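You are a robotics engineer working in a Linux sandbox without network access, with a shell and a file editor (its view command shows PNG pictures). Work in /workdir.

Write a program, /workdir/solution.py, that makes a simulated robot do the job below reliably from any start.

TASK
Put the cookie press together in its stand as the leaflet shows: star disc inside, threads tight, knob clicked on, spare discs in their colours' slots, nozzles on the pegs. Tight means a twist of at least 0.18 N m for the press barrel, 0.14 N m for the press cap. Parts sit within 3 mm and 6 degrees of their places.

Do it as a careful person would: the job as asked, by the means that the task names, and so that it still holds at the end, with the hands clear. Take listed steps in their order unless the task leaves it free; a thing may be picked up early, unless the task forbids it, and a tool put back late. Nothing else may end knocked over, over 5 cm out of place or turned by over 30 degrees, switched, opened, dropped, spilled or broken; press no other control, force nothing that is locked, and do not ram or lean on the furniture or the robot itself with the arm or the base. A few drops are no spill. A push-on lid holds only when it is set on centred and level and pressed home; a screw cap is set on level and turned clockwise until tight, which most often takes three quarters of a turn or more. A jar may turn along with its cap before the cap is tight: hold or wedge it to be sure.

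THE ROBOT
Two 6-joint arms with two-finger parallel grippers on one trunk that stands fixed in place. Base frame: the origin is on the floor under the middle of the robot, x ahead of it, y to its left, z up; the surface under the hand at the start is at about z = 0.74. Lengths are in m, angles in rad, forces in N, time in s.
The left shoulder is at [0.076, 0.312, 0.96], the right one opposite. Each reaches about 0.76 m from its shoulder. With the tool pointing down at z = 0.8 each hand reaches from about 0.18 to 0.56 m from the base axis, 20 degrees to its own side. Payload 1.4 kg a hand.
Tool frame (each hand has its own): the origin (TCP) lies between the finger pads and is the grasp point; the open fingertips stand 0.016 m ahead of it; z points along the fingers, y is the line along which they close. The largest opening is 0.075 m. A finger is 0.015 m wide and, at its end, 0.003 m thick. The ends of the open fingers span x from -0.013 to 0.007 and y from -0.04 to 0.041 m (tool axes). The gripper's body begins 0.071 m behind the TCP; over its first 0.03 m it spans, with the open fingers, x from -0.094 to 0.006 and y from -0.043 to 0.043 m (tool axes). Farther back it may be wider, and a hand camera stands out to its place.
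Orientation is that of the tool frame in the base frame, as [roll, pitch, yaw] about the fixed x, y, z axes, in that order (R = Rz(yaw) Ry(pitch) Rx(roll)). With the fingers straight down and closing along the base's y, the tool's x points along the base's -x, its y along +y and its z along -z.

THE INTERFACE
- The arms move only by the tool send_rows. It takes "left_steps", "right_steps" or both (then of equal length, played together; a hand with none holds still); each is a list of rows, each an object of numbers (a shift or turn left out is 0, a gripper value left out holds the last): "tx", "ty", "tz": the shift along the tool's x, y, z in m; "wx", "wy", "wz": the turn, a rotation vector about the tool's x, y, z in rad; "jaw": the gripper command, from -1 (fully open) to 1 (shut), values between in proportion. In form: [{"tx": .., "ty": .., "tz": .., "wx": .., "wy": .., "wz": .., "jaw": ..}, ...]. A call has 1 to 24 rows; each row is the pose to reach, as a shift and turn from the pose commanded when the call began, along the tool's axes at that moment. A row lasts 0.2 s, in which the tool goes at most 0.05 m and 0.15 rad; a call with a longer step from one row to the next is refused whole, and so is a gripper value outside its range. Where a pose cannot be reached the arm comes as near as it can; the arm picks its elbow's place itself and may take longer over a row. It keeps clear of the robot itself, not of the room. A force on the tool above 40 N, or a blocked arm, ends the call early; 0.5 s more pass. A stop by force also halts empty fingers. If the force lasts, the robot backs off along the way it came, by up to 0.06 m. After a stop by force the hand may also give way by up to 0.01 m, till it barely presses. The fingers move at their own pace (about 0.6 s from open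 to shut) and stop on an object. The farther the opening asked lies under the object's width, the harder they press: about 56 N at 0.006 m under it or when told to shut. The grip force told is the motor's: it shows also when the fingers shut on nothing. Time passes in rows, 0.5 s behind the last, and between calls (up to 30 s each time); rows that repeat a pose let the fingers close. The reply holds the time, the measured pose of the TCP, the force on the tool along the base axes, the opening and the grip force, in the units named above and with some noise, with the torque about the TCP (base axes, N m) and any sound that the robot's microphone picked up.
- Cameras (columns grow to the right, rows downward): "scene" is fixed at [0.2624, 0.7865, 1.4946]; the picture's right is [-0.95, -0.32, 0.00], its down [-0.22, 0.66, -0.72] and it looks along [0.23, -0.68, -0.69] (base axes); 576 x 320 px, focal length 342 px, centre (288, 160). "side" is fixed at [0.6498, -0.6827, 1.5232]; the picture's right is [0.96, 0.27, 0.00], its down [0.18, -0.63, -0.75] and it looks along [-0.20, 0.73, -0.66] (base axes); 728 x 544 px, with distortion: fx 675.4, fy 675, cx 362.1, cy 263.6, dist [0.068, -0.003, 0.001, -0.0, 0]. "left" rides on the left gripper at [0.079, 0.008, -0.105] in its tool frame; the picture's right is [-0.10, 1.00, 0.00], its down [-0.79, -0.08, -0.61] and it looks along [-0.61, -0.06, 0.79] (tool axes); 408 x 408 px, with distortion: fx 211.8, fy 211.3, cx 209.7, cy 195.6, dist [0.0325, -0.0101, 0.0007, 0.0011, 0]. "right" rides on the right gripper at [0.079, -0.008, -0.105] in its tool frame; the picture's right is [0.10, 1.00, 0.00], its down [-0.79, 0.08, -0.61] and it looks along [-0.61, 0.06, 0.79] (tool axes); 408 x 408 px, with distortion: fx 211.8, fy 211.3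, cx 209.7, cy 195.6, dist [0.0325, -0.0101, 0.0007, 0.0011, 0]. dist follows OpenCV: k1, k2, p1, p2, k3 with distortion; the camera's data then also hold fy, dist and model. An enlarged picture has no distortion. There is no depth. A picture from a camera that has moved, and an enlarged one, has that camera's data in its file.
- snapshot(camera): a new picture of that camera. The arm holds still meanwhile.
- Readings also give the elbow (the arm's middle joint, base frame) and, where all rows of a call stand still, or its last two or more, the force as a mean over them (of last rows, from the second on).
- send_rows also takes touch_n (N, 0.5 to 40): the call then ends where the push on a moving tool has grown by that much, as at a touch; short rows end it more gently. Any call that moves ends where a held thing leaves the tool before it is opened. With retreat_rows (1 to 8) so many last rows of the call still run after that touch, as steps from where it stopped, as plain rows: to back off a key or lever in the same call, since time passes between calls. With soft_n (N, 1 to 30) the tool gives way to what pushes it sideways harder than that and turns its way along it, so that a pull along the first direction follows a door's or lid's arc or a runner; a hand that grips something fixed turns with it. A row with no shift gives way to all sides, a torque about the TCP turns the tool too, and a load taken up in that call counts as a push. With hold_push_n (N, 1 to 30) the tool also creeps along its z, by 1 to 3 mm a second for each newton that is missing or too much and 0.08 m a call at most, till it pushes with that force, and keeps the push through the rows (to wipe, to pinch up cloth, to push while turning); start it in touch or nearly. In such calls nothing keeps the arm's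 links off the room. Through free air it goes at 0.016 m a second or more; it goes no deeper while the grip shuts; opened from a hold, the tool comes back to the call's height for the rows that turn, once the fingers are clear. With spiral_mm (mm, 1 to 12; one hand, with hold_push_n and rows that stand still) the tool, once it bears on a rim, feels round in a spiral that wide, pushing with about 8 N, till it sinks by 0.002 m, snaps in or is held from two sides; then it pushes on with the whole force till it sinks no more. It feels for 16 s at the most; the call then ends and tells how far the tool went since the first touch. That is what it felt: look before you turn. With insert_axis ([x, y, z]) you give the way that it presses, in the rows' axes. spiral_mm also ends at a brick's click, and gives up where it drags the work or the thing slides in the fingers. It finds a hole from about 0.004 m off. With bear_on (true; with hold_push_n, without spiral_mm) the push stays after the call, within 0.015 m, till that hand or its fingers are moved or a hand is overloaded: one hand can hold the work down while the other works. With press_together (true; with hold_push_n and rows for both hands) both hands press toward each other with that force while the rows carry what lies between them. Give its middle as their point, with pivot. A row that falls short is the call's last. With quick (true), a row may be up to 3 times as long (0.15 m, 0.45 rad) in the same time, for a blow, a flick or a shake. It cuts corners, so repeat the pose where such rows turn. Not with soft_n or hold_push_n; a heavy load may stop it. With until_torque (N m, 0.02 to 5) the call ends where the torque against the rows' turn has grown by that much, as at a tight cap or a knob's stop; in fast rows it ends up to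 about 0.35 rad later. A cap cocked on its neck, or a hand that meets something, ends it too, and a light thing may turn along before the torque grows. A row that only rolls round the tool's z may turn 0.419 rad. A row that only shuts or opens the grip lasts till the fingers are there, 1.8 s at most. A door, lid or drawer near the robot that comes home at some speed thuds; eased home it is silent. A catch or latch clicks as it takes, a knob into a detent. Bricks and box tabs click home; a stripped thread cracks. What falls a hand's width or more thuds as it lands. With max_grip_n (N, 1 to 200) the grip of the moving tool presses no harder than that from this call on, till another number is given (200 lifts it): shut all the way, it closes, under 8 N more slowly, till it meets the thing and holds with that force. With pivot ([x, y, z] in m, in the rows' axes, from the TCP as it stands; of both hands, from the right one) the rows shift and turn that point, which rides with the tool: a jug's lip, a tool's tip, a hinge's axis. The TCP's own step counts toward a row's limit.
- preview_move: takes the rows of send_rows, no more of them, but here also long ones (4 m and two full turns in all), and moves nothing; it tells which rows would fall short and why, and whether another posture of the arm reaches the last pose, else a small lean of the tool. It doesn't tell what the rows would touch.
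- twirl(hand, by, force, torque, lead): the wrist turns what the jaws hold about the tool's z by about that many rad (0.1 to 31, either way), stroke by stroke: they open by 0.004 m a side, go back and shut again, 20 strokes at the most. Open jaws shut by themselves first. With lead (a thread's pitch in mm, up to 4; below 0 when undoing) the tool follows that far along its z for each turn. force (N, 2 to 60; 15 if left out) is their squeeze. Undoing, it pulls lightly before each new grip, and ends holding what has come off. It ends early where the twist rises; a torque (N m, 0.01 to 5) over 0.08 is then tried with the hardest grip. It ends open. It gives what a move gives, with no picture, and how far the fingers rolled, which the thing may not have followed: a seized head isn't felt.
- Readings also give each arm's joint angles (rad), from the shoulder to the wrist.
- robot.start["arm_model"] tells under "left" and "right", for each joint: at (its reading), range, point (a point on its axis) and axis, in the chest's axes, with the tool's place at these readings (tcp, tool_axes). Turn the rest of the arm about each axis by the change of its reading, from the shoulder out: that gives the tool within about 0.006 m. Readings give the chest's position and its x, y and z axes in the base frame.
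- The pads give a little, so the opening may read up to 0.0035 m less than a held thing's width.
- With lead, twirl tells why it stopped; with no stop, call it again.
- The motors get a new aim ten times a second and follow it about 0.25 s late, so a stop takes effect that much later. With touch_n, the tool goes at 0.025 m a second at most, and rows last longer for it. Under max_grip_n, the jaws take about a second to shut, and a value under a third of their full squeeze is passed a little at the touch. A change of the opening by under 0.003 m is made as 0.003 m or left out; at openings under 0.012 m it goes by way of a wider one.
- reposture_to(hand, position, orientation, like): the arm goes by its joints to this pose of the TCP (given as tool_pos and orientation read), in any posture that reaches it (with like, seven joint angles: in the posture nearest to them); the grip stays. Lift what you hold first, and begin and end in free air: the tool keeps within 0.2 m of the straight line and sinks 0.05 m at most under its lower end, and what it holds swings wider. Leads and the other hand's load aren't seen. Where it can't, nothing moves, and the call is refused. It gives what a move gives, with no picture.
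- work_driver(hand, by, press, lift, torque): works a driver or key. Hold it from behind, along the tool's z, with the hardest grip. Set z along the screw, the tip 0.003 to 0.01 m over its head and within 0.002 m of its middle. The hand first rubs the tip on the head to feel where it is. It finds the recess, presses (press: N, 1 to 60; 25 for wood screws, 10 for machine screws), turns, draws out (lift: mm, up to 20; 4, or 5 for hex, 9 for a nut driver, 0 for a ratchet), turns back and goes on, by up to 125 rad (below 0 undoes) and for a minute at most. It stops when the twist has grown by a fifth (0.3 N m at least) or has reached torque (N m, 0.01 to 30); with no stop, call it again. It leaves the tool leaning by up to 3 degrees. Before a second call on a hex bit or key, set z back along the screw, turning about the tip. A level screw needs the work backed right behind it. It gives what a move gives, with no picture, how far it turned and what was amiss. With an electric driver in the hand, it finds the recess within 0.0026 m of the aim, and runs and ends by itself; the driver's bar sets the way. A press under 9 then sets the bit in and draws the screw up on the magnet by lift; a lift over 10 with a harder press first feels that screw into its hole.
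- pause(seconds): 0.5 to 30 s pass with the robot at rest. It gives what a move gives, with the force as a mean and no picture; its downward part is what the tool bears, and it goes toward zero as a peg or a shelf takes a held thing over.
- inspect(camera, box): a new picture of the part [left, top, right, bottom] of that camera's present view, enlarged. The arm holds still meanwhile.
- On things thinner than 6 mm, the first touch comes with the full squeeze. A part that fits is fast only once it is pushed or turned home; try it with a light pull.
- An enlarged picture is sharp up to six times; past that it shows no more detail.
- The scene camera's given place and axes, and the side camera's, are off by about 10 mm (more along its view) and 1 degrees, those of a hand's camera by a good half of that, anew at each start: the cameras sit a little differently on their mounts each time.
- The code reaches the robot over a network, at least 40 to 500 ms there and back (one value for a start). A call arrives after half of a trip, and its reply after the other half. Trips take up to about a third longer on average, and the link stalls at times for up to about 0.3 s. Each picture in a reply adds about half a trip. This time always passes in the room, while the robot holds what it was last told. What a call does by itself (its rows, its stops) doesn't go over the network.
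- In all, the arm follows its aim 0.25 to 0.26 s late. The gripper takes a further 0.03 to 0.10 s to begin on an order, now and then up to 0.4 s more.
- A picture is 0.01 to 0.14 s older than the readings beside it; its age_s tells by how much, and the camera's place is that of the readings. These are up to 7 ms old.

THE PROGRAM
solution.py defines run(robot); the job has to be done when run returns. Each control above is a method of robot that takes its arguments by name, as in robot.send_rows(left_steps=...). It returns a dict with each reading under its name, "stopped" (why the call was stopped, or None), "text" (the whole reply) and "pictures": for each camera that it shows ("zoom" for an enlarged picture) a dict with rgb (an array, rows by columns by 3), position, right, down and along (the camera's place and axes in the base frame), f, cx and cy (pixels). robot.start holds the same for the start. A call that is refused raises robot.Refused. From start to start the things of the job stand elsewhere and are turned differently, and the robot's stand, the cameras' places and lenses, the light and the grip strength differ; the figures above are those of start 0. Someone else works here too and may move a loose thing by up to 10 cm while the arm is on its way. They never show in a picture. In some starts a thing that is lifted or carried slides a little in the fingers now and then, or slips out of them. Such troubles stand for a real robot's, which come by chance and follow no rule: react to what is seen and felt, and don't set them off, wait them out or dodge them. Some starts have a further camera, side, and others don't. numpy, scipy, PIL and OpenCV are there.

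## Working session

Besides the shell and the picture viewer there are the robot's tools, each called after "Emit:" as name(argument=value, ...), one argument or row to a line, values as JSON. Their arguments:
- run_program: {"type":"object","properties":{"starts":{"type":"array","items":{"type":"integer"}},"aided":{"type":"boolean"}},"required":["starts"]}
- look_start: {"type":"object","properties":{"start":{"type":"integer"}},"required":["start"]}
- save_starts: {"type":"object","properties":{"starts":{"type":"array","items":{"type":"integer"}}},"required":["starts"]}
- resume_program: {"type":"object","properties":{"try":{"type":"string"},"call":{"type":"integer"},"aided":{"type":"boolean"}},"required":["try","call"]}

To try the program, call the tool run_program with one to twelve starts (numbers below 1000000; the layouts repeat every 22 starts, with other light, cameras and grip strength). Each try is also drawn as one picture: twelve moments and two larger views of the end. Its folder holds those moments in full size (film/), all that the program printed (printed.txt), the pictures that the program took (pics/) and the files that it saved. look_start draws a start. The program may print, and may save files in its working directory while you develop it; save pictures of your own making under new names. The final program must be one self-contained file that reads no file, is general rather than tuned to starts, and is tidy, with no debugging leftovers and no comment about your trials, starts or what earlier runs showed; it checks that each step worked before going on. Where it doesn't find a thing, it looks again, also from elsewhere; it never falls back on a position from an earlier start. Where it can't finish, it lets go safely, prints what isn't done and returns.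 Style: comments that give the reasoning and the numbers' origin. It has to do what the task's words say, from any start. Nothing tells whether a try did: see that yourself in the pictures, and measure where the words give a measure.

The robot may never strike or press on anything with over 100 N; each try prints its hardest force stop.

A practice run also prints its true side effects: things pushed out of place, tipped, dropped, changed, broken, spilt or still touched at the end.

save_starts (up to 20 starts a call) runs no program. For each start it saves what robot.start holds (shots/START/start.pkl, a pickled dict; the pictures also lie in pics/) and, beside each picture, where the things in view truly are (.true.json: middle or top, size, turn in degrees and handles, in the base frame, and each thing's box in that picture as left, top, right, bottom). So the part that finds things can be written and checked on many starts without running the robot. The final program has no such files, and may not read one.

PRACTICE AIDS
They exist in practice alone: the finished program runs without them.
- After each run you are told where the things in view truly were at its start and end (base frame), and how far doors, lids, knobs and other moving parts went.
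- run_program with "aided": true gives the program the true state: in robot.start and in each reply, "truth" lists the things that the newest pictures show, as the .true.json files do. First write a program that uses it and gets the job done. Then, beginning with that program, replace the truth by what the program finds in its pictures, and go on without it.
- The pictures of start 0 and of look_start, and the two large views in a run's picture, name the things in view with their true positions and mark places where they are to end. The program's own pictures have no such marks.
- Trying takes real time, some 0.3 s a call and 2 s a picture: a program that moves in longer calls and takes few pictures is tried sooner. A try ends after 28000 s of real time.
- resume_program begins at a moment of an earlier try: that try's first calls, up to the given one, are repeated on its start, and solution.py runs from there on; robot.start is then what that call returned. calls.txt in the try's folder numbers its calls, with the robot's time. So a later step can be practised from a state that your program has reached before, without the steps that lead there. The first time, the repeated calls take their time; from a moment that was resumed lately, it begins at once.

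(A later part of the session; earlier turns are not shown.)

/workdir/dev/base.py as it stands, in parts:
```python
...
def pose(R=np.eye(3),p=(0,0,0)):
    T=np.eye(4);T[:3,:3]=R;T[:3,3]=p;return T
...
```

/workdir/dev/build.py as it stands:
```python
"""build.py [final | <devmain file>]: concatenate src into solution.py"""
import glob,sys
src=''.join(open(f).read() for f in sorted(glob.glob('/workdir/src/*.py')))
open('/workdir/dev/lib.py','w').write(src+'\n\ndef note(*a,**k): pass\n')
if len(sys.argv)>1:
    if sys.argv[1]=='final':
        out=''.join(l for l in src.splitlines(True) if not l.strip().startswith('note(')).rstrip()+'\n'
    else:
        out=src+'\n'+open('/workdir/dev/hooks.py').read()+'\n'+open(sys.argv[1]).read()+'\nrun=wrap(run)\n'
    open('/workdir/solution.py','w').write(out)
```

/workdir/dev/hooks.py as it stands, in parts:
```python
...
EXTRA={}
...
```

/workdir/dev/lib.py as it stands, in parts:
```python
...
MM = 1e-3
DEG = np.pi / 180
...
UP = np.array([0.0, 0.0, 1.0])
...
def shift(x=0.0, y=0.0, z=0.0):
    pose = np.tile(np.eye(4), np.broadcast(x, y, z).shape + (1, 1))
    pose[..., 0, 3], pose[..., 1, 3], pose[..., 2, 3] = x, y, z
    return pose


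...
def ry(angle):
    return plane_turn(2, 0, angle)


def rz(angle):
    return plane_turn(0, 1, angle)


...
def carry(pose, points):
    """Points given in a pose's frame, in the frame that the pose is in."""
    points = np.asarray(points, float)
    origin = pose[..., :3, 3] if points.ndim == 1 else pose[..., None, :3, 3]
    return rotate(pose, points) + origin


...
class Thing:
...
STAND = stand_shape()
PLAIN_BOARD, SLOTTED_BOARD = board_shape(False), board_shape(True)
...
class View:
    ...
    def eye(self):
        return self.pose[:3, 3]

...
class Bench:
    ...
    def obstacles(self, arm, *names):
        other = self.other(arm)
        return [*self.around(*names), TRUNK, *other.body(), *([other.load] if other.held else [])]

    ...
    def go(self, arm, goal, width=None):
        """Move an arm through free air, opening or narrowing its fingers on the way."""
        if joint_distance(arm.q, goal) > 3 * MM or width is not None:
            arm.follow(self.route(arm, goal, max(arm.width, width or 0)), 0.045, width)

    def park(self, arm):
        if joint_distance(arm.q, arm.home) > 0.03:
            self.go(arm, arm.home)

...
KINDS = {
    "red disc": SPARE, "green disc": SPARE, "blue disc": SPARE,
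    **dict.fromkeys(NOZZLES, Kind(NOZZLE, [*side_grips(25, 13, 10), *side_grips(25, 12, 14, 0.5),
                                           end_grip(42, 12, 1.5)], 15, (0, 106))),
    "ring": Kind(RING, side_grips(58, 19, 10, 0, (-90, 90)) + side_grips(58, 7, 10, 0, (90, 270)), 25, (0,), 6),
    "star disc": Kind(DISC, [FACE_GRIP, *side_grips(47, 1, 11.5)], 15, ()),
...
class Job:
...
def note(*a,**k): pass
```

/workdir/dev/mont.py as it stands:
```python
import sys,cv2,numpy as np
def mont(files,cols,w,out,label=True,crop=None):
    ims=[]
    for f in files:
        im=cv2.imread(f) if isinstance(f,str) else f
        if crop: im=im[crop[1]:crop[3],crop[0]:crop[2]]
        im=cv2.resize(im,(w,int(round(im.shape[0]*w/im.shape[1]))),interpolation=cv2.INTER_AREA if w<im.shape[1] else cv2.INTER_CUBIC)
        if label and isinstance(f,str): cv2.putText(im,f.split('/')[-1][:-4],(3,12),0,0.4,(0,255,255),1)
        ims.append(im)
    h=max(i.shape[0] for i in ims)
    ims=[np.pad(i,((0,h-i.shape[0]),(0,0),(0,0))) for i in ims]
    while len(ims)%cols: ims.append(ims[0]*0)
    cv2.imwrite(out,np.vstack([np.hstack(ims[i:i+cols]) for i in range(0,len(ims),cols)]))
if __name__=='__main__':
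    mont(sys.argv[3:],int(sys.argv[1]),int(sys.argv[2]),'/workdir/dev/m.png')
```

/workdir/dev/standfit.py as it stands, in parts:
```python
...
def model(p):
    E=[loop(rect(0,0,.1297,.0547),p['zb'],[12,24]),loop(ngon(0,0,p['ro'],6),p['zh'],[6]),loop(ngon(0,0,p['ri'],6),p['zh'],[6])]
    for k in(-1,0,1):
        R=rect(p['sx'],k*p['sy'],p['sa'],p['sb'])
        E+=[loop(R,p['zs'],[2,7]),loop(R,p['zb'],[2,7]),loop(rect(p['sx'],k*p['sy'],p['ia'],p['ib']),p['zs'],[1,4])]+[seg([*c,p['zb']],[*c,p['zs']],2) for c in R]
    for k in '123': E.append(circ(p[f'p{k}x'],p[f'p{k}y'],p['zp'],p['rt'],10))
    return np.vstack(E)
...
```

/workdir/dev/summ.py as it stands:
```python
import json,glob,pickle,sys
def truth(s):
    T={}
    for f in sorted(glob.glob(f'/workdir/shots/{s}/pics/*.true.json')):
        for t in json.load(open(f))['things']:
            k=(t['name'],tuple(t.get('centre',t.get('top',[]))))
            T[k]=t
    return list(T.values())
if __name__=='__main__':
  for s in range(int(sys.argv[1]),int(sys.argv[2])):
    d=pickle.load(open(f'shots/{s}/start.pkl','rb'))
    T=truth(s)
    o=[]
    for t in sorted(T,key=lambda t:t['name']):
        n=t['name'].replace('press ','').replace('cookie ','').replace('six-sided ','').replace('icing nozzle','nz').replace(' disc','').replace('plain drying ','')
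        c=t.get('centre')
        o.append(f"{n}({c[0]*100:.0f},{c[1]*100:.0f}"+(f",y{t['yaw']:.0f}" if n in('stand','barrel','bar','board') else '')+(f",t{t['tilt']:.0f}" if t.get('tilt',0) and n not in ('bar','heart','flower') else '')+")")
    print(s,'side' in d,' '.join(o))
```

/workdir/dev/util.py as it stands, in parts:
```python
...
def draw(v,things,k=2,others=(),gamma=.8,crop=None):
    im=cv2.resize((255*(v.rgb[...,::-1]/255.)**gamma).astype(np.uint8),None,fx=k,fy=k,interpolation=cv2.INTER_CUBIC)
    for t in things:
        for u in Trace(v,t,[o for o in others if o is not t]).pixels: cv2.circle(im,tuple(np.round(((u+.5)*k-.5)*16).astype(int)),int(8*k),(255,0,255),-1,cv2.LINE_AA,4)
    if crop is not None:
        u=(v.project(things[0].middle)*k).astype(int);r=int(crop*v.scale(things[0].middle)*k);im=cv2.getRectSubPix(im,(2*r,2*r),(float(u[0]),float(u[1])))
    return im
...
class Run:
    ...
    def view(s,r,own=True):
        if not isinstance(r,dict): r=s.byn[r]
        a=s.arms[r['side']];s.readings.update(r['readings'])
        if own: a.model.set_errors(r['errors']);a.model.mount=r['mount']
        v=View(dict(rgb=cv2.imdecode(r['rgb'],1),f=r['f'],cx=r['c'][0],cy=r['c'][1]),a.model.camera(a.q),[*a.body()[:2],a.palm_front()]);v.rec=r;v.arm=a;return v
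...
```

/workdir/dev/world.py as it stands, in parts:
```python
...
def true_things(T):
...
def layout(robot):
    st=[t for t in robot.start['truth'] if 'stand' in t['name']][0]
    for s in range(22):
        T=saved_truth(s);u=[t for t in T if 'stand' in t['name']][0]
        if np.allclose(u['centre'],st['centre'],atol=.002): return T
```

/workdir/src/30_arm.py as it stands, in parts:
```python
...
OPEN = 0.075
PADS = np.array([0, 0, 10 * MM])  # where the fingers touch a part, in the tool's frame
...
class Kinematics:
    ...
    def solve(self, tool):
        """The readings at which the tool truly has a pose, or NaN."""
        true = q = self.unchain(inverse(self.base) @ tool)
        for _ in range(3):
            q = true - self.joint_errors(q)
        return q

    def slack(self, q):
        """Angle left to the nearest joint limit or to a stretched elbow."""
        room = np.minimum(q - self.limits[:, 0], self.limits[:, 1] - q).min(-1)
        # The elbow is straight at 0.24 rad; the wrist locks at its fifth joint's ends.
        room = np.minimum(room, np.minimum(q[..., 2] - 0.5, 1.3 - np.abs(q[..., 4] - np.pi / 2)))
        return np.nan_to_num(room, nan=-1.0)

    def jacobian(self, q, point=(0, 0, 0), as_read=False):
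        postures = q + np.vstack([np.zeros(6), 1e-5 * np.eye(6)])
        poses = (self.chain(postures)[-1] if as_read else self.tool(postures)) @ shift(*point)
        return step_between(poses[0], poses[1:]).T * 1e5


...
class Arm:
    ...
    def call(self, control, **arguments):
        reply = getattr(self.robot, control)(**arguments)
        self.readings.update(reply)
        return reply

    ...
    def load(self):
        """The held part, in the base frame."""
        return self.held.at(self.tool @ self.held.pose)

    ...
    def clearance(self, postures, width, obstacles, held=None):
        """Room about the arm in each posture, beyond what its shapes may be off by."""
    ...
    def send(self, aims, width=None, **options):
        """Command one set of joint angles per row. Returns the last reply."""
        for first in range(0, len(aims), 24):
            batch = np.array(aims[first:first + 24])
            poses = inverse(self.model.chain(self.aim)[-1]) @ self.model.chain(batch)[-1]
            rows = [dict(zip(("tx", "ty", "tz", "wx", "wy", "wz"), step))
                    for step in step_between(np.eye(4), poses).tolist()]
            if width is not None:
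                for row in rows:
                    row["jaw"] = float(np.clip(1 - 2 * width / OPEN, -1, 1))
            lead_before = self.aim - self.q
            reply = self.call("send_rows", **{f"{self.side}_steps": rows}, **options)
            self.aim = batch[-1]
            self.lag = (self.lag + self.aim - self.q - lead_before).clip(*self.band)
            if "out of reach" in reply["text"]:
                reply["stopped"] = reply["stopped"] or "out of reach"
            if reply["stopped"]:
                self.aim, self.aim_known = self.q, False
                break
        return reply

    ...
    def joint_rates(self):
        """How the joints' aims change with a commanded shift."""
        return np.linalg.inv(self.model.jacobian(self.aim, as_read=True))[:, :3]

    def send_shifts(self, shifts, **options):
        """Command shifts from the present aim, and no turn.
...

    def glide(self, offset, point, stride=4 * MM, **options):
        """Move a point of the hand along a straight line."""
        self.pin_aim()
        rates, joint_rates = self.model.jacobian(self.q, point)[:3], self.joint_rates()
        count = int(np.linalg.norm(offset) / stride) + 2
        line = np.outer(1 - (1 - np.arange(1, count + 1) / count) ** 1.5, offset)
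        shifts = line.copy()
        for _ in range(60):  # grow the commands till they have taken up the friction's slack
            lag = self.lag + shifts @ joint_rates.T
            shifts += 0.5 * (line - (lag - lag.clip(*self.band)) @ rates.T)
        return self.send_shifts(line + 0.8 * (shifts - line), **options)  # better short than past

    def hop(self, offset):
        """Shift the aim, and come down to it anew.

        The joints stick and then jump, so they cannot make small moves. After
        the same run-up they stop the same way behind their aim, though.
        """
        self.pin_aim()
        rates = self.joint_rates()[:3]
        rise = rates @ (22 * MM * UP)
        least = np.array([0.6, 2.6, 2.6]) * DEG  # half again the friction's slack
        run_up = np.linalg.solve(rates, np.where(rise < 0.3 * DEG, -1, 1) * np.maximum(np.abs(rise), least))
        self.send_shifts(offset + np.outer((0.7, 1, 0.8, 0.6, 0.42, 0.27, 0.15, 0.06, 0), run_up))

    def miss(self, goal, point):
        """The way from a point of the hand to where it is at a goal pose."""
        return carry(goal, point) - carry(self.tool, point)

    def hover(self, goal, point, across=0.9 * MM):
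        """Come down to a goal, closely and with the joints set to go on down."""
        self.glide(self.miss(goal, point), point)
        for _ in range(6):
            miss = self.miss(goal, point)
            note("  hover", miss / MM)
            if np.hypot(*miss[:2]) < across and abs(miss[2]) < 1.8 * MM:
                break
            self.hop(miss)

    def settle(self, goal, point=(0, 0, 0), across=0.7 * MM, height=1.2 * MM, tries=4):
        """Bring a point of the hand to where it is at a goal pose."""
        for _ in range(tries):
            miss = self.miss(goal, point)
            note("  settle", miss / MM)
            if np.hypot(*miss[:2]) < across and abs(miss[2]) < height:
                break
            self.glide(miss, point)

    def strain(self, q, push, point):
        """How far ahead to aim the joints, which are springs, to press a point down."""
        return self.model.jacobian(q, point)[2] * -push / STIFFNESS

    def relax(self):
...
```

```bash
cd /workdir; sed -n '/CHECKPOINT red/,$p' runs/019_start2/log.txt | grep -v settle | cut -c1-200
```

```text
[57 122s] CHECKPOINT red disc
[57 122s] plan red disc 0.0475 R2/180 (0.50,0.10,t90)
[59 126s] spot red disc 0.9121 42 [ 2.8 -0.5 -0.2 -0. -0.3 0.7]
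[62 129s] spot red disc 0.908 61 [ 0.5 -0.4 -0.3 -0. -0. -0.3]
[66 135s] gripped 0.0014 0.002 21.0
[68 137s] spot red disc 0.9059 46 [-0.1 0.7 1. 0.7 0.2 -0.6]
[68 137s] plan red disc 0.0177 (0.50,0.10,t90)
[70 142s] spot red disc 0.943 46 [-0.9 0.1 0. -0.1 0.4 0. ]
[71 142s] spot stand 0.8772 134 [ 1.1 -0.3 -0.8 -0.1 0.1 -0. ]
[71 142s] askew [ 3.4 0. -34.4 -0.3 -0.4 -0.1]
[72 144s]   hover [-1.8 -0.6 -1.2]
[73 146s]   hover [-1.6 0.7 0.8]
[74 149s]   hover [-0.1 1.9 2.4]
[75 151s]   hover [-0.1 -0.2 -1.3]
[76 154s] lowered [ 1.7 2.8 -1.4] [-1.7 -1.9 2.9]
[77 154s] spot red disc 0.9163 20 [-0.4 0.1 0.4 0.1 -0. 0. ]
[81 158s] spot stand 0.8934 160 [ 0.6 0.9 0.7 -0.1 0. -0. ]
[82 158s] spot red disc 0.9465 47 [-0.3 0.5 -0.5 -0.1 -0. 0.2]
[83 159s] CHECKPOINT green disc
[83 159s] plan green disc 0.0489 R2/180 (0.52,0.04,t90)
[85 164s] spot green disc 0.9742 38 [ 2.2 -0.6 -0.4 -0. -0.1 0.4]
[87 165s] spot green disc 0.9483 49 [ 0.1 0.4 1. -0. -0.3 0.1]
[93 175s] gripped 0.0 0.002 39.1
[95 178s] spot green disc 0.864 39 [ 1.9 4.1 2.4 3.2 -1.9 0.7]
[95 178s] plan green disc 0.0883 (0.52,0.04,t90)
[97 182s] spot green disc 0.2085 39 [ 0.5 -0.1 0.3 -0.1 -0.4 -0.2]
[97 182s] Traceback (most recent call last):
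  File "solution.py", line 1573, in g
    try: f(_R)
         ~^^^^
  File "solution.py", line 1609, in run
    tool,point=h.line_up(arm,target,entry,seat.guides)
               ~~~~~~~~~^^^^^^^^^^^^^^^^^^^^^^^^^^^^^^
  File "solution.py", line 1455, in line_up
    self.check_load(arm)
    ~~~~~~~~~~~~~~~^^^^^
  File "solution.py", line 1390, in check_load
    raise Setback(f"the {load.name} is not in the hand as it should be")
<run_path>.Setback: the green disc is not in the hand as it should be

[97 182s] real 150 in calls 143
```

```bash
cd /workdir; sed -n '/CHECKPOINT green/,$p' runs/019_start2/log.txt | head -14| cut -c1-200; cd dev; python3 lag.py 19 84 94; cat > vw.py <<'E'
"""vw.py run n1 n2 ...: recorded views with the fitted things"""
from util import *
r=Run(eval(sys.argv[1]));ims=[]
for n in sys.argv[2:]:
    rec=r.byn[int(n.rstrip('r'))];v=r.view(rec)
    ths=[Thing(a,KINDS[a].shape if a in KINDS else {'stand':STAND,'plain board':PLAIN_BOARD,'slotted board':SLOTTED_BOARD}[a],p) for a,p in rec.get('things',[]) if not n.endswith('r')]
    im=draw(v,ths,2);cv2.putText(im,n,(5,30),0,1,(255,255,255),2);ims.append(im)
c=min(len(ims),3 if len(ims)<10 else 4);W=1500//max(c,2);ims=[cv2.resize(i,(W,W),interpolation=cv2.INTER_AREA) for i in ims];ims+=[ims[0]*0]*(-len(ims)%c)
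cv2.imwrite('/workdir/dev/m.png',np.vstack([np.hstack(ims[i:i+c]) for i in range(0,len(ims),c)]))
E
python3 vw.py 19 85 87 95
```

```text
[83 159s] CHECKPOINT green disc
[83 159s] plan green disc 0.0489 R2/180 (0.52,0.04,t90)
[85 164s] spot green disc 0.9742 38 [ 2.2 -0.6 -0.4 -0. -0.1 0.4]
[85 164s]   settle [ 6.3 7.4 -12.6]
[86 165s]   settle [-1.9 0.6 -1.3]
[87 165s] spot green disc 0.9483 49 [ 0.1 0.4 1. -0. -0.3 0.1]
[87 165s]   settle [ 0. 13.7 -22.4]
[88 168s]   settle [ -8.2 8. -14.2]
[89 170s]   settle [ -8.6 6.6 -13.8]
[90 172s]   settle [ -9.6 6. -12.8]
[93 175s] gripped 0.0 0.002 39.1
[95 178s] spot green disc 0.864 39 [ 1.9 4.1 2.4 3.2 -1.9 0.7]
[95 178s] plan green disc 0.0883 (0.52,0.04,t90)
[97 182s] spot green disc 0.2085 39 [ 0.5 -0.1 0.3 -0.1 -0.4 -0.2]
84 r 17 daim [ -57.07    3.89  -17.72   58.58  -56.67 -113.04] dq [ -56.79    1.63  -16.02   58.13  -55.93 -112.57] lag [-0.04  1.1  -1.09  0.56 -0.39 -0.13] F [-4.7  1.   0.2]
86 r 5 daim [ 1.21  2.45 -1.71 -1.44  0.1   1.4 ] dq [ 0.94  2.74 -2.3  -0.61 -0.03  0.97] lag [ 0.23  0.82 -0.51 -0.27 -0.26  0.3 ] F [-5.2  0.7  0.3]
88 r 8 daim [ 1.73  1.36  3.43 -5.78  0.17  1.98] dq [ 0.74  0.39  1.2  -4.18  0.02  2.35] lag [ 1.21  1.78  1.73 -1.87 -0.1  -0.07] F [-0.2 -3.1  8.3]
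89 r 6 daim [ 0.95 -1.01  3.56 -3.09  0.11  1.09] dq [ 0.42 -1.8   3.39 -3.76  0.68  1.08] lag [ 1.75  2.58  1.9  -1.2  -0.68 -0.07] F [ 0.4 -5.5 10.4]
90 r 6 daim [ 0.76 -0.49  3.4  -3.34  0.09  0.86] dq [ 0.31 -1.42  2.88 -3.49  0.64  0.86] lag [ 2.19  3.5   2.42 -1.05 -1.23 -0.06] F [ 0.7 -6.1 12.7]
91 r 6 daim [ 0.69 -0.72  3.23 -2.89  0.09  0.78] dq [ 0.32 -1.49  2.93 -3.31  0.79  0.8 ] lag [ 2.56  4.27  2.71 -0.63 -1.93 -0.09] F [-1.  -7.5 16.1]
92 r 1 daim [ 0.  0. -0.  0.  0.  0.] dq [ 0.1  -0.04  0.14  1.02 -0.11  0.11] lag [ 2.46  4.31  2.58 -1.65 -1.82 -0.2 ] F [-3.3 -6.2 13.4]
93 r 2 daim [ 0.  0. -0.  0.  0. -0.] dq [ 0.01 -0.    0.01  0.01 -0.    0.  ] lag [ 2.45  4.31  2.57 -1.66 -1.81 -0.2 ] F [-4.  -6.  14.2]
94 r 9 daim [-0.35 -2.43 -5.08  7.71 -0.05 -0.4 ] dq [ 1.02  0.46 -2.39  5.21  0.22 -0.57] lag [ 1.08  1.42 -0.13  0.85 -2.08 -0.02] F [-2.5 -2.6  2.2]
```

View /workdir/dev/m.png

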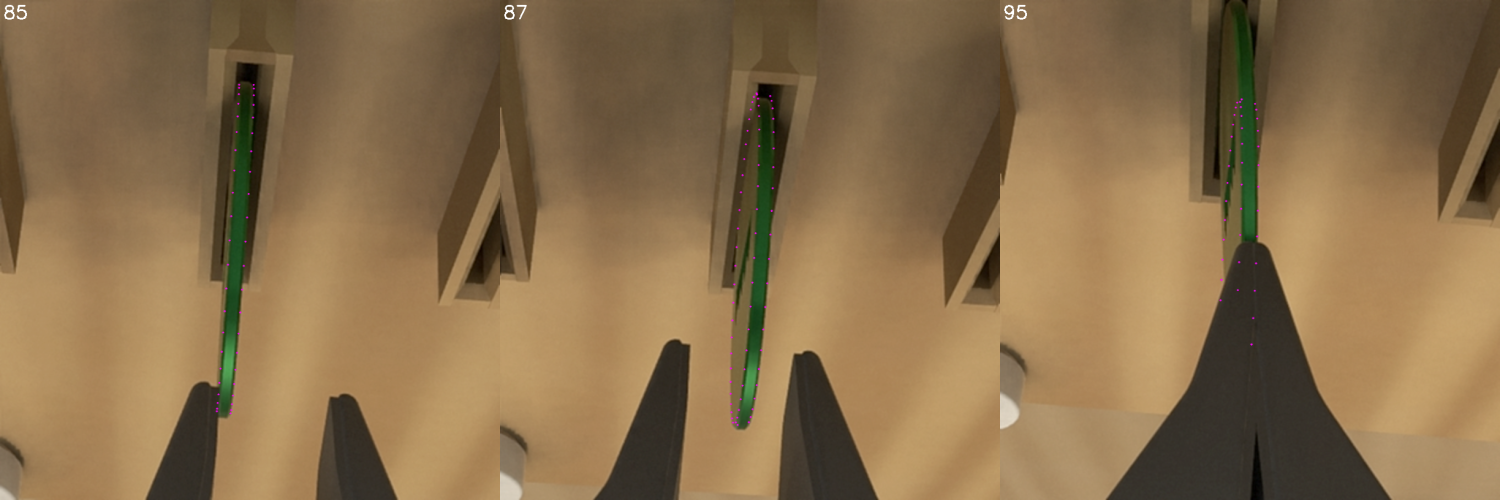

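```bash
cd /workdir; cat > dev/m3.py <<'E'
def run(robot):
    T=layout(robot);job=Job(robot);b=job.bench;W=true_things(T);b.things=W;R=EXTRA['R']=[]
    for a,g in zip(b.arms,(shift(.5,.08,.88)@rz(-.4)@ry(np.pi-50*DEG),shift(.45,-.26,.87)@rz(1.4)@ry(np.pi-15*DEG))):
        b.go(a,a.model.solve(g))
        for j in (2,1):
            rows=[]
            for sg in [-1]*18+[1]*26+[-1]*16:
                d=np.linalg.solve(a.joint_rates()[:3],np.eye(3)[j]*sg*.2*DEG);a.send_shifts([d]);rows.append((a.aim,a.q))
            R.append((a.side,j,np.array(rows)))
        b.park(a)
E
python3 dev/build.py dev/m3.py
cat > dev/t15.py <<'E'
import pickle,glob,sys,numpy as np,cv2
rows=[]
for f in sorted(glob.glob(f'/workdir/runs/{sys.argv[1]}_*/log.pkl')):
    ims=[]
    for side,j,A in pickle.load(open(f,'rb'))['extra']['R']:
        im=np.full((260,380,3),255,np.uint8);L=np.degrees(A[:,0]-A[:,1])
        for y in np.arange(-1.5,1.6,.5): cv2.line(im,(0,int(130-80*y)),(370,int(130-80*y)),(200,200,200) if y else (0,0,0))
        for k,c in ((1,(0,0,255)),(2,(255,0,0)),(3,(0,160,0))): cv2.polylines(im,[np.int32(np.c_[5+np.arange(len(L))*6,130-80*L[:,k]])],False,c,1,cv2.LINE_AA)
        cv2.putText(im,f'{side} {j}',(5,20),0,.5,(0,0,0));ims.append(im)
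    rows.append(np.hstack(ims))
cv2.imwrite('/workdir/dev/m.png',np.vstack(rows))
E
```

```text
(no output)
```

Emit:
run_program(
  starts=[2,1,4],
  aided=true,
)

```text
start 2: the program ran to its end; ended at 215 s after 246 calls; force stops 0; side effects: none; picture: runs/020_start2/film.png
truly, at the start (base frame, m): cookie press stand middle [0.438, 0.05, 0.756], turned 15.0 degrees; six-sided press ring middle [0.473, 0.301, 0.76], turned 95.0 degrees; star disc middle [0.451, -0.26, 0.761], turned 102.0 degrees; heart disc middle [0.501, -0.264, 0.773], turned 82.0 degrees; flower disc middle [0.58, -0.275, 0.773], turned 82.0 degrees; bar disc middle [0.541, -0.269, 0.773], turned 82.0 degrees; press plunger middle [0.624, -0.146, 0.806], turned 73.0 degrees; icing nozzle middle [0.48, 0.369, 0.771], turned -22.0 degrees; icing nozzle middle [0.58, 0.34, 0.771], turned 65.0 degrees; icing nozzle middle [0.525, 0.404, 0.771], turned 83.0 degrees; press barrel middle [0.622, 0.409, 0.774], turned 163.0 degrees; press cap middle [0.583, 0.272, 0.758], turned -86.0 degrees; press knob middle [0.614, -0.302, 0.763], turned 90.0 degrees; plain drying board middle [0.537, 0.352, 0.745], turned -97.0 degrees; striped tea towel middle [0.57, -0.43, 0.763], its own corners [[0.57, -0.462, 0.741], [0.68, -0.37, 0.749], [0.567, -0.375, 0.779], [0.414, -0.519, 0.741]], 21% lying open; slotted drying board middle [0.528, -0.212, 0.752], turned -98.0 degrees
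truly, at the end (base frame, m): cookie press stand middle [0.438, 0.05, 0.756], turned 15.0 degrees; six-sided press ring middle [0.473, 0.301, 0.76], turned 95.0 degrees; star disc middle [0.451, -0.26, 0.761], turned 102.0 degrees; heart disc middle [0.501, -0.264, 0.773], turned 82.0 degrees; flower disc middle [0.58, -0.275, 0.773], turned 82.0 degrees; bar disc middle [0.541, -0.269, 0.773], turned 82.0 degrees; press plunger middle [0.624, -0.146, 0.806], turned 73.0 degrees; icing nozzle middle [0.48, 0.369, 0.771], turned -22.0 degrees; icing nozzle middle [0.58, 0.34, 0.771], turned 65.0 degrees; icing nozzle middle [0.525, 0.404, 0.771], turned 83.0 degrees; press barrel middle [0.622, 0.409, 0.774], turned 163.0 degrees; press cap middle [0.583, 0.272, 0.758], turned -86.0 degrees; press knob middle [0.614, -0.302, 0.763], turned 90.0 degrees; plain drying board middle [0.537, 0.352, 0.745], turned -97.0 degrees; striped tea towel middle [0.57, -0.43, 0.763], its own corners [[0.57, -0.462, 0.741], [0.68, -0.37, 0.749], [0.567, -0.375, 0.779], [0.414, -0.519, 0.741]], 21% lying open; slotted drying board middle [0.528, -0.212, 0.752], turned -98.0 degrees

start 1: the program ran to its end; ended at 259 s after 246 calls; force stops 0; side effects: none; picture: runs/020_start1/film.png
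truly, at the start (base frame, m): cookie press stand middle [0.589, 0.056, 0.756], turned -94.0 degrees; six-sided press ring middle [0.472, 0.266, 0.76], turned 60.0 degrees; star disc middle [0.476, -0.267, 0.761], turned 114.0 degrees; heart disc middle [0.526, -0.261, 0.773], turned 94.0 degrees; flower disc middle [0.605, -0.256, 0.773], turned 94.0 degrees; bar disc middle [0.565, -0.259, 0.773], turned 94.0 degrees; press plunger middle [0.564, -0.158, 0.806], turned -54.0 degrees; icing nozzle middle [0.471, 0.402, 0.771], turned -25.0 degrees; icing nozzle middle [0.462, 0.343, 0.771], turned 160.0 degrees; icing nozzle middle [0.53, 0.394, 0.771], turned 49.0 degrees; press barrel middle [0.601, 0.378, 0.774], turned 36.0 degrees; press cap middle [0.568, 0.278, 0.758], turned 75.0 degrees; press knob middle [0.449, -0.131, 0.763], turned 9.0 degrees; slotted drying board middle [0.542, -0.205, 0.752], turned -86.0 degrees; plain drying board middle [0.54, 0.357, 0.745], turned -85.0 degrees; striped tea towel middle [0.57, -0.43, 0.763], its own corners [[0.57, -0.462, 0.741], [0.68, -0.37, 0.749], [0.567, -0.375, 0.779], [0.414, -0.519, 0.741]], 21% lying open
truly, at the end (base frame, m): cookie press stand middle [0.589, 0.056, 0.756], turned -94.0 degrees; six-sided press ring middle [0.472, 0.266, 0.76], turned 60.0 degrees; star disc middle [0.476, -0.267, 0.761], turned 114.0 degrees; heart disc middle [0.526, -0.261, 0.773], turned 94.0 degrees; flower disc middle [0.605, -0.256, 0.773], turned 94.0 degrees; bar disc middle [0.565, -0.259, 0.773], turned 94.0 degrees; press plunger middle [0.564, -0.158, 0.806], turned -54.0 degrees; icing nozzle middle [0.471, 0.402, 0.771], turned -25.0 degrees; icing nozzle middle [0.462, 0.343, 0.771], turned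 160.0 degrees; icing nozzle middle [0.53, 0.394, 0.771], turned 49.0 degrees; press barrel middle [0.601, 0.378, 0.774], turned 36.0 degrees; press cap middle [0.568, 0.278, 0.758], turned 75.0 degrees; press knob middle [0.449, -0.131, 0.763], turned 9.0 degrees; slotted drying board middle [0.542, -0.205, 0.752], turned -86.0 degrees; plain drying board middle [0.54, 0.357, 0.745], turned -85.0 degrees; striped tea towel middle [0.57, -0.43, 0.763], its own corners [[0.57, -0.462, 0.741], [0.68, -0.37, 0.749], [0.567, -0.375, 0.779], [0.414, -0.519, 0.741]], 21% lying open

start 4: the program ran to its end; ended at 202 s after 246 calls; force stops 0; side effects: none; picture: runs/020_start4/film.png
truly, at the start (base frame, m): cookie press stand middle [0.456, 0.11, 0.756], turned -52.0 degrees; six-sided press ring middle [0.484, 0.331, 0.76], turned 102.0 degrees; star disc middle [0.426, -0.216, 0.761], turned 109.0 degrees; heart disc middle [0.476, -0.213, 0.773], turned 89.0 degrees; flower disc middle [0.556, -0.214, 0.773], turned 89.0 degrees; bar disc middle [0.516, -0.214, 0.773], turned 89.0 degrees; press plunger middle [0.579, -0.113, 0.806], turned 116.0 degrees; icing nozzle middle [0.544, 0.445, 0.771], turned 28.0 degrees; icing nozzle middle [0.514, 0.492, 0.771], turned -177.0 degrees; icing nozzle middle [0.369, 0.423, 0.75], turned 91.0 degrees; press barrel middle [0.624, 0.425, 0.774], turned -136.0 degrees; press cap middle [0.602, 0.312, 0.758], turned 53.0 degrees; press knob middle [0.48, -0.106, 0.763], turned -137.0 degrees; striped tea towel middle [0.57, -0.38, 0.763], its own corners [[0.57, -0.412, 0.741], [0.68, -0.32, 0.749], [0.567, -0.325, 0.779], [0.414, -0.469, 0.741]], 21% lying open; plain drying board middle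 [0.542, 0.388, 0.745], turned -90.0 degrees; slotted drying board middle [0.497, -0.158, 0.752], turned -91.0 degrees
truly, at the end (base frame, m): cookie press stand middle [0.456, 0.11, 0.756], turned -52.0 degrees; six-sided press ring middle [0.484, 0.331, 0.76], turned 102.0 degrees; star disc middle [0.426, -0.216, 0.761], turned 109.0 degrees; heart disc middle [0.476, -0.213, 0.773], turned 89.0 degrees; flower disc middle [0.556, -0.214, 0.773], turned 89.0 degrees; bar disc middle [0.516, -0.214, 0.773], turned 89.0 degrees; press plunger middle [0.579, -0.113, 0.806], turned 116.0 degrees; icing nozzle middle [0.544, 0.445, 0.771], turned 28.0 degrees; icing nozzle middle [0.514, 0.492, 0.771], turned -177.0 degrees; icing nozzle middle [0.369, 0.423, 0.75], turned 91.0 degrees; press barrel middle [0.624, 0.425, 0.774], turned -136.0 degrees; press cap middle [0.602, 0.312, 0.758], turned 53.0 degrees; press knob middle [0.48, -0.106, 0.763], turned -137.0 degrees; striped tea towel middle [0.57, -0.38, 0.763], its own corners [[0.57, -0.412, 0.741], [0.68, -0.32, 0.749], [0.567, -0.325, 0.779], [0.414, -0.469, 0.741]], 21% lying open; plain drying board middle [0.542, 0.388, 0.745], turned -90.0 degrees; slotted drying board middle [0.497, -0.158, 0.752], turned -91.0 degrees
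```

```bash
cd /workdir; python3 dev/t15.py 020
```

```text
(no output)
```

View /workdir/dev/m.png

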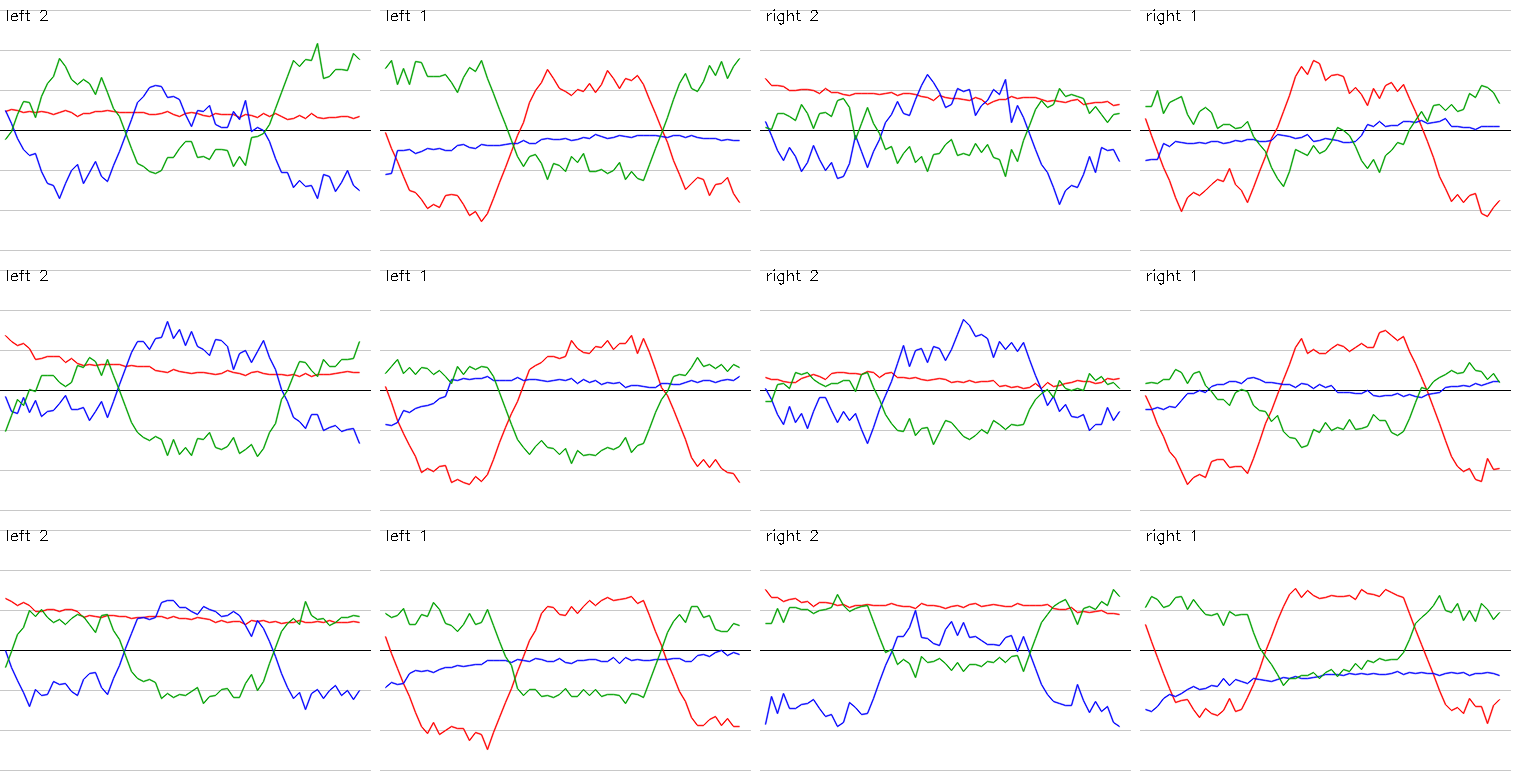

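```bash
cd /workdir; python3 - <<'E'
p='src/30_arm.py';s=open(p).read()
s=s.replace('''            lead_before = self.aim - self.q
            reply = self.call("send_rows", **{f"{self.side}_steps": rows}, **options)
            self.aim = batch[-1]
            self.lag = (self.lag + self.aim - self.q - lead_before).clip(*self.band)
''','''            before = self.q
            reply = self.call("send_rows", **{f"{self.side}_steps": rows}, **options)
            # A joint that has moved is at the end of its band; the others take up slack.
            moved = self.q - before
            self.lag = np.where(np.abs(moved) > 0.1 * DEG, self.lead(moved),
                                (self.lag + batch[-1] - self.aim).clip(*self.band))
            self.aim = batch[-1]
''')
s=s.replace("count = int(np.linalg.norm(offset) / stride) + 2","count = int(1.5 * np.linalg.norm(offset) / stride) + 1").replace("def glide(self, offset, point, stride=4 * MM,","def glide(self, offset, point, stride=8 * MM,")
a=s.index('    def hop(');b=s.index('    def strain(')
s=s[:a]+'''    def miss(self, goal, point):
        """The way from a point of the hand to where it is at a goal pose."""
        return carry(goal, point) - carry(self.tool, point)

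    def held_back(self, point):
        """How far a point is kept from its aim by more than the joints' friction, ripple and all."""
        lead = self.aim - self.q
        ripple = np.array([0.1, 0.25, 0.35, 0.4, 0.4, 0.4]) * DEG
        return self.model.jacobian(self.q, point)[:3] @ (lead - lead.clip(self.band[0] - ripple, self.band[1] + ripple))

    def creep(self, goal, point, way, stride=3 * MM, across=1.5 * MM):
        """Bring a point of the hand to a goal along a line, unless it meets something.

        The friction varies too much to be foreseen, so this goes in short
        steps, each of which mends the last. Returns the distance left.
        """
        for _ in range(int(2 * np.linalg.norm(self.miss(goal, point)) / stride) + 12):
            miss, held_back = self.miss(goal, point), self.held_back(point)
            left, aside = miss @ way, miss - miss @ way * way
            note("  creep", round(left / MM, 1), aside / MM, held_back / MM)
            if held_back @ way > 4 * MM or left < 1 * MM and np.linalg.norm(aside) < across:
                break
            ahead = min(max(left, 0), max(left / 2, 3 * MM), stride * np.clip(1.5 - np.linalg.norm(aside) / stride, 0, 1))
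            self.glide((ahead + held_back @ way) * way + 0.75 * aside - held_back, point)
        return self.miss(goal, point) @ way

'''+s[b:]
open(p,'w').write(s)
E
cat > dev/m3.py <<'E'
def run(robot):
    T=layout(robot);job=Job(robot);b=job.bench;W=true_things(T);b.things=W;rng=np.random.default_rng(int(W['stand'].pose[0,3]*1e4))
    for a in b.arms:
        for k in range(6):
            for _ in range(3000):
                p=carry(W['stand'].pose,(rng.uniform(-.1,.1),0,rng.uniform(.10,.16))) if k%2 else (rng.uniform(.4,.55),(.35 if a.side=='left' else -.28),.85)
                g=shift(*p)@rz(rng.uniform(-np.pi,np.pi))@ry(np.pi-(rng.uniform(20,80) if k%2 else rng.uniform(0,35))*DEG);q=a.model.solve(shift(z=.018)@g)
                if a.model.slack(q)>.3 and a.clearance(a.model.solve(shift(z=-.02)@g)[None],OPEN,b.obstacles(a))[0]>.02: break
            else: continue
            way=-UP if k%2 else g[:3,2]
            b.go(a,a.model.solve(shift(*(-.018*way+rng.normal(0,.002,3)))@g))
            note('A');a.creep(g,PADS,way,8*MM,1*MM);note('B');a.creep(shift(*.02*way)@g,PADS,way)
        b.park(a)
E
python3 dev/build.py dev/m3.py
cat > dev/t13.py <<'E'
import glob,sys,re,numpy as np
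np.set_printoptions(precision=1,suppress=True,linewidth=200)
S={'A':[],'B':[]}
for f in glob.glob(f'/workdir/runs/{sys.argv[1]}_*/log.txt'):
    for l in open(f):
        l=l.split('s]')[-1].strip()
        if l in S: cur=[];S[l].append(cur)
        elif l.startswith('creep'): cur.append([float(x) for x in re.findall(r'-?\d+\.?\d*',l)])
print('steps',[len(c) for c in S['A']],[len(c) for c in S['B']])
print('gate',np.array([np.linalg.norm(c[-1][1:4]) for c in S['A']]),np.array([c[-1][0] for c in S['A']]))
print('max aside',np.array([np.linalg.norm(np.array(c)[:,1:4],axis=1).max() for c in S['B']]))
A=np.vstack(S['B']);print('rms',np.sqrt((A[:,1:4]**2).sum(1).mean()),'max held',np.sort(np.linalg.norm(A[:,4:],axis=1))[-8:],'end',np.array([c[-1][0] for c in S['B']]))
E
```

```text
(no output)
```

Emit:
run_program(
  starts=[2,1],
  aided=true,
)

```text
start 2: the program ran to its end; ended at 186 s after 177 calls; force stops 0; side effects: none; picture: runs/021_start2/film.png
truly, at the start (base frame, m): cookie press stand middle [0.438, 0.05, 0.756], turned 15.0 degrees; six-sided press ring middle [0.473, 0.301, 0.76], turned 95.0 degrees; star disc middle [0.451, -0.26, 0.761], turned 102.0 degrees; heart disc middle [0.501, -0.264, 0.773], turned 82.0 degrees; flower disc middle [0.58, -0.275, 0.773], turned 82.0 degrees; bar disc middle [0.541, -0.269, 0.773], turned 82.0 degrees; press plunger middle [0.624, -0.146, 0.806], turned 73.0 degrees; icing nozzle middle [0.48, 0.369, 0.771], turned -22.0 degrees; icing nozzle middle [0.58, 0.34, 0.771], turned 65.0 degrees; icing nozzle middle [0.525, 0.404, 0.771], turned 83.0 degrees; press barrel middle [0.622, 0.409, 0.774], turned 163.0 degrees; press cap middle [0.583, 0.272, 0.758], turned -86.0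 degrees; press knob middle [0.614, -0.302, 0.763], turned 90.0 degrees; plain drying board middle [0.537, 0.352, 0.745], turned -97.0 degrees; striped tea towel middle [0.57, -0.43, 0.763], its own corners [[0.57, -0.462, 0.741], [0.68, -0.37, 0.749], [0.567, -0.375, 0.779], [0.414, -0.519, 0.741]], 21% lying open; slotted drying board middle [0.528, -0.212, 0.752], turned -98.0 degrees
truly, at the end (base frame, m): cookie press stand middle [0.438, 0.05, 0.756], turned 15.0 degrees; six-sided press ring middle [0.473, 0.301, 0.76], turned 95.0 degrees; star disc middle [0.451, -0.26, 0.761], turned 102.0 degrees; heart disc middle [0.501, -0.264, 0.773], turned 82.0 degrees; flower disc middle [0.58, -0.275, 0.773], turned 82.0 degrees; bar disc middle [0.541, -0.269, 0.773], turned 82.0 degrees; press plunger middle [0.624, -0.146, 0.806], turned 73.0 degrees; icing nozzle middle [0.48, 0.369, 0.771], turned -22.0 degrees; icing nozzle middle [0.58, 0.34, 0.771], turned 65.0 degrees; icing nozzle middle [0.471, 0.437, 0.771], turned 81.0 degrees; press barrel middle [0.622, 0.409, 0.774], turned -161.0 degrees; press cap middle [0.583, 0.272, 0.758], turned -86.0 degrees; press knob middle [0.614, -0.302, 0.763], turned 90.0 degrees; striped tea towel middle [0.57, -0.43, 0.763], its own corners [[0.57, -0.462, 0.741], [0.68, -0.37, 0.749], [0.567, -0.375, 0.779], [0.414, -0.519, 0.741]], 21% lying open; plain drying board middle [0.537, 0.352, 0.745], turned -97.0 degrees; slotted drying board middle [0.528, -0.212, 0.752], turned -98.0 degrees

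start 1: the program ran to its end; ended at 216 s after 176 calls; force stops 0; side effects: none; picture: runs/021_start1/film.png
truly, at the start (base frame, m): cookie press stand middle [0.589, 0.056, 0.756], turned -94.0 degrees; six-sided press ring middle [0.472, 0.266, 0.76], turned 60.0 degrees; star disc middle [0.476, -0.267, 0.761], turned 114.0 degrees; heart disc middle [0.526, -0.261, 0.773], turned 94.0 degrees; flower disc middle [0.605, -0.256, 0.773], turned 94.0 degrees; bar disc middle [0.565, -0.259, 0.773], turned 94.0 degrees; press plunger middle [0.564, -0.158, 0.806], turned -54.0 degrees; icing nozzle middle [0.471, 0.402, 0.771], turned -25.0 degrees; icing nozzle middle [0.462, 0.343, 0.771], turned 160.0 degrees; icing nozzle middle [0.53, 0.394, 0.771], turned 49.0 degrees; press barrel middle [0.601, 0.378, 0.774], turned 36.0 degrees; press cap middle [0.568, 0.278, 0.758], turned 75.0 degrees; press knob middle [0.449, -0.131, 0.763], turned 9.0 degrees; slotted drying board middle [0.542, -0.205, 0.752], turned -86.0 degrees; plain drying board middle [0.54, 0.357, 0.745], turned -85.0 degrees; striped tea towel middle [0.57, -0.43, 0.763], its own corners [[0.57, -0.462, 0.741], [0.68, -0.37, 0.749], [0.567, -0.375, 0.779], [0.414, -0.519, 0.741]], 21% lying open
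truly, at the end (base frame, m): cookie press stand middle [0.589, 0.056, 0.756], turned -94.0 degrees; six-sided press ring middle [0.472, 0.266, 0.76], turned 60.0 degrees; star disc middle [0.476, -0.267, 0.761], turned 114.0 degrees; heart disc middle [0.526, -0.261, 0.773], turned 94.0 degrees; flower disc middle [0.605, -0.256, 0.773], turned 94.0 degrees; bar disc middle [0.565, -0.259, 0.773], turned 94.0 degrees; press plunger middle [0.564, -0.158, 0.806], turned -54.0 degrees; icing nozzle middle [0.471, 0.402, 0.771], turned -25.0 degrees; icing nozzle middle [0.462, 0.343, 0.771], turned 160.0 degrees; icing nozzle middle [0.53, 0.394, 0.771], turned 49.0 degrees; press barrel middle [0.601, 0.378, 0.774], turned 36.0 degrees; press cap middle [0.568, 0.278, 0.758], turned 75.0 degrees; press knob middle [0.449, -0.131, 0.763], turned 9.0 degrees; slotted drying board middle [0.542, -0.205, 0.752], turned -86.0 degrees; plain drying board middle [0.54, 0.357, 0.745], turned -85.0 degrees; striped tea towel middle [0.57, -0.43, 0.763], its own corners [[0.57, -0.462, 0.741], [0.68, -0.37, 0.749], [0.567, -0.375, 0.779], [0.414, -0.519, 0.741]], 21% lying open
```

```bash
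cd /workdir; python3 dev/t13.py 021; sed -n 1,45p runs/021_start2/log.txt
```

```text
steps [6, 5, 6, 3, 5, 16, 5, 4, 8, 5, 6, 16, 6, 10, 6, 5, 5, 4, 11, 6, 10, 7, 5, 5] [11, 9, 10, 1, 8, 8, 8, 9, 8, 8, 8, 9, 9, 9, 8, 8, 9, 9, 8, 10, 12, 8, 7, 8]
gate [0.9 0.8 0.4 1.1 0.1 1.2 0.6 0.5 0.6 0.9 0.8 1.7 0.7 0.4 0.5 0.8 0.5 0.9 0.9 0.8 0.5 0.9 0.1 1. ] [ 0.1 -2.6 -0.7  5.5 -1.  -2.6  0.3 -0.6  0.1 -2.7  0.1 -2.1 -0.7 -0.5  0.6  1.   0.5 -0.1 -1.2 -2.  -1.6  0.3  0.2  0.1]
max aside [2.9 1.9 3.3 1.1 0.9 2.6 1.2 1.8 2.5 1.7 1.9 1.6 2.2 3.  1.3 1.2 1.9 1.2 2.2 3.3 2.6 2.  1.  1.2]
rms 1.2994667604006418 max held [1.  1.  1.  1.1 1.2 1.4 2.  4.2] end [-0.3 -0.9 -0.3 25.5 -0.5  0.2 -0.6 -0.4  0.3 -1.1  0.1  0.1  0.5 -0.2  0.8 -0.1 -0.3  0.6 -0.   0.8  0.1 -0.   0.8  0.8]
[2 3s] A
[2 3s]   creep 18.4 [ 0.9 -2.7 -0. ] [0. 0. 0.]
[3 4s]   creep 10.3 [ 1.7 -0.9 0.3] [ 0. -0.3 0. ]
[4 5s]   creep 4.6 [0.5 0.1 0.1] [0. 0. 0.]
[5 6s]   creep 3.0 [-1.1 -0.8 -0.3] [0. 0. 0.]
[6 6s]   creep -0.3 [1.4 0.8 0.3] [0. 0. 0.]
[7 7s]   creep -0.7 [ 0.5 -0.5 0. ] [0. 0. 0.]
[7 7s] B
[7 7s]   creep 19.3 [ 0.5 -0.5 0. ] [0. 0. 0.]
[8 8s]   creep 16.7 [-1. 0.7 -0.1] [0. 0. 0.]
[9 9s]   creep 14.4 [-1.8 -1. -0.4] [0. 0. 0.]
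[10 10s]   creep 12.3 [-0.4 0.8 -0. ] [0. 0. 0.]
[11 10s]   creep 8.3 [ 1.3 -1.1 0.2] [0. 0. 0.]
[12 11s]   creep 5.3 [1.7 1.4 0.4] [0. 0. 0.]
[13 12s]   creep 3.1 [-1.4 -0.7 -0.3] [0. 0. 0.]
[14 13s]   creep 1.1 [0.5 1.3 0.2] [0. 0. 0.]
[15 14s]   creep 0.5 [ 0.1 -0.5 -0. ] [0. 0. 0.]
[16 16s] A
[16 16s]   creep 19.5 [ 4. -1.9 0. ] [0. 0. 0.]
[17 17s]   creep 10.7 [ 1.7 -1.9 0. ] [0. 0. 0.]
[18 18s]   creep 7.1 [0.1 1.2 0. ] [0. 0. 0.]
[19 19s]   creep 7.1 [-3. 1.6 0. ] [-0.5 0.4 -0.6]
[20 20s]   creep 2.0 [0.4 0.6 0. ] [0. 0. 0.]
[21 21s]   creep 0.3 [-0.8 -0.9 0. ] [0. 0. 0.]
[22 22s]   creep -0.5 [0.6 0.8 0. ] [0. 0. 0.]
[23 23s]   creep -0.2 [-0.6 -1.2 0. ] [0. 0. 0.]
[24 23s]   creep -0.7 [1. 1.3 0. ] [0. 0. 0.]
[25 24s]   creep -0.5 [-0.1 -0.4 0. ] [0. 0. 0.]
[25 24s] B
[25 24s]   creep 19.5 [-0.1 -0.4 0. ] [0. 0. 0.]
[26 25s]   creep 16.1 [1.5 0.5 0. ] [0. 0. 0.]
[27 26s]   creep 13.3 [-0.8 -0.9 0. ] [0. 0. 0.]
[28 27s]   creep 8.8 [1.4 0.2 0. ] [0. 0. 0.]
[29 28s]   creep 6.1 [-1.2 -0.6 0. ] [0. 0. 0.]
[30 28s]   creep 5.6 [-1.2 2.7 0. ] [0. 0. 0.]
[31 29s]   creep 2.1 [ 0.6 -1.7 0. ] [0. 0. 0.]
[32 30s]   creep 1.7 [0.1 1.5 0. ] [0. 0. 0.]
[33 31s]   creep -0.2 [-0.4 -1. 0. ] [0. 0. 0.]
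[34 34s] A
[34 34s]   creep 20.9 [ 0.4 -2.9 -0.7] [0. 0. 0.]
[35 35s]   creep 14.0 [-0.2 -0.2 -0.1] [0. 0. 0.]
[36 36s]   creep 11.5 [-2.1 -2.9 -1.4] [0. 0. 0.]
[37 37s]   creep 4.9 [-0.9 0.6 -0. ] [0.1 0. 0. ]
[38 38s]   creep 2.0 [-0.3 -0.6 -0.2] [0. 0. 0.]
[39 38s]   creep 0.6 [ 0.5 -0.2 0.1] [0. 0. 0.]
```

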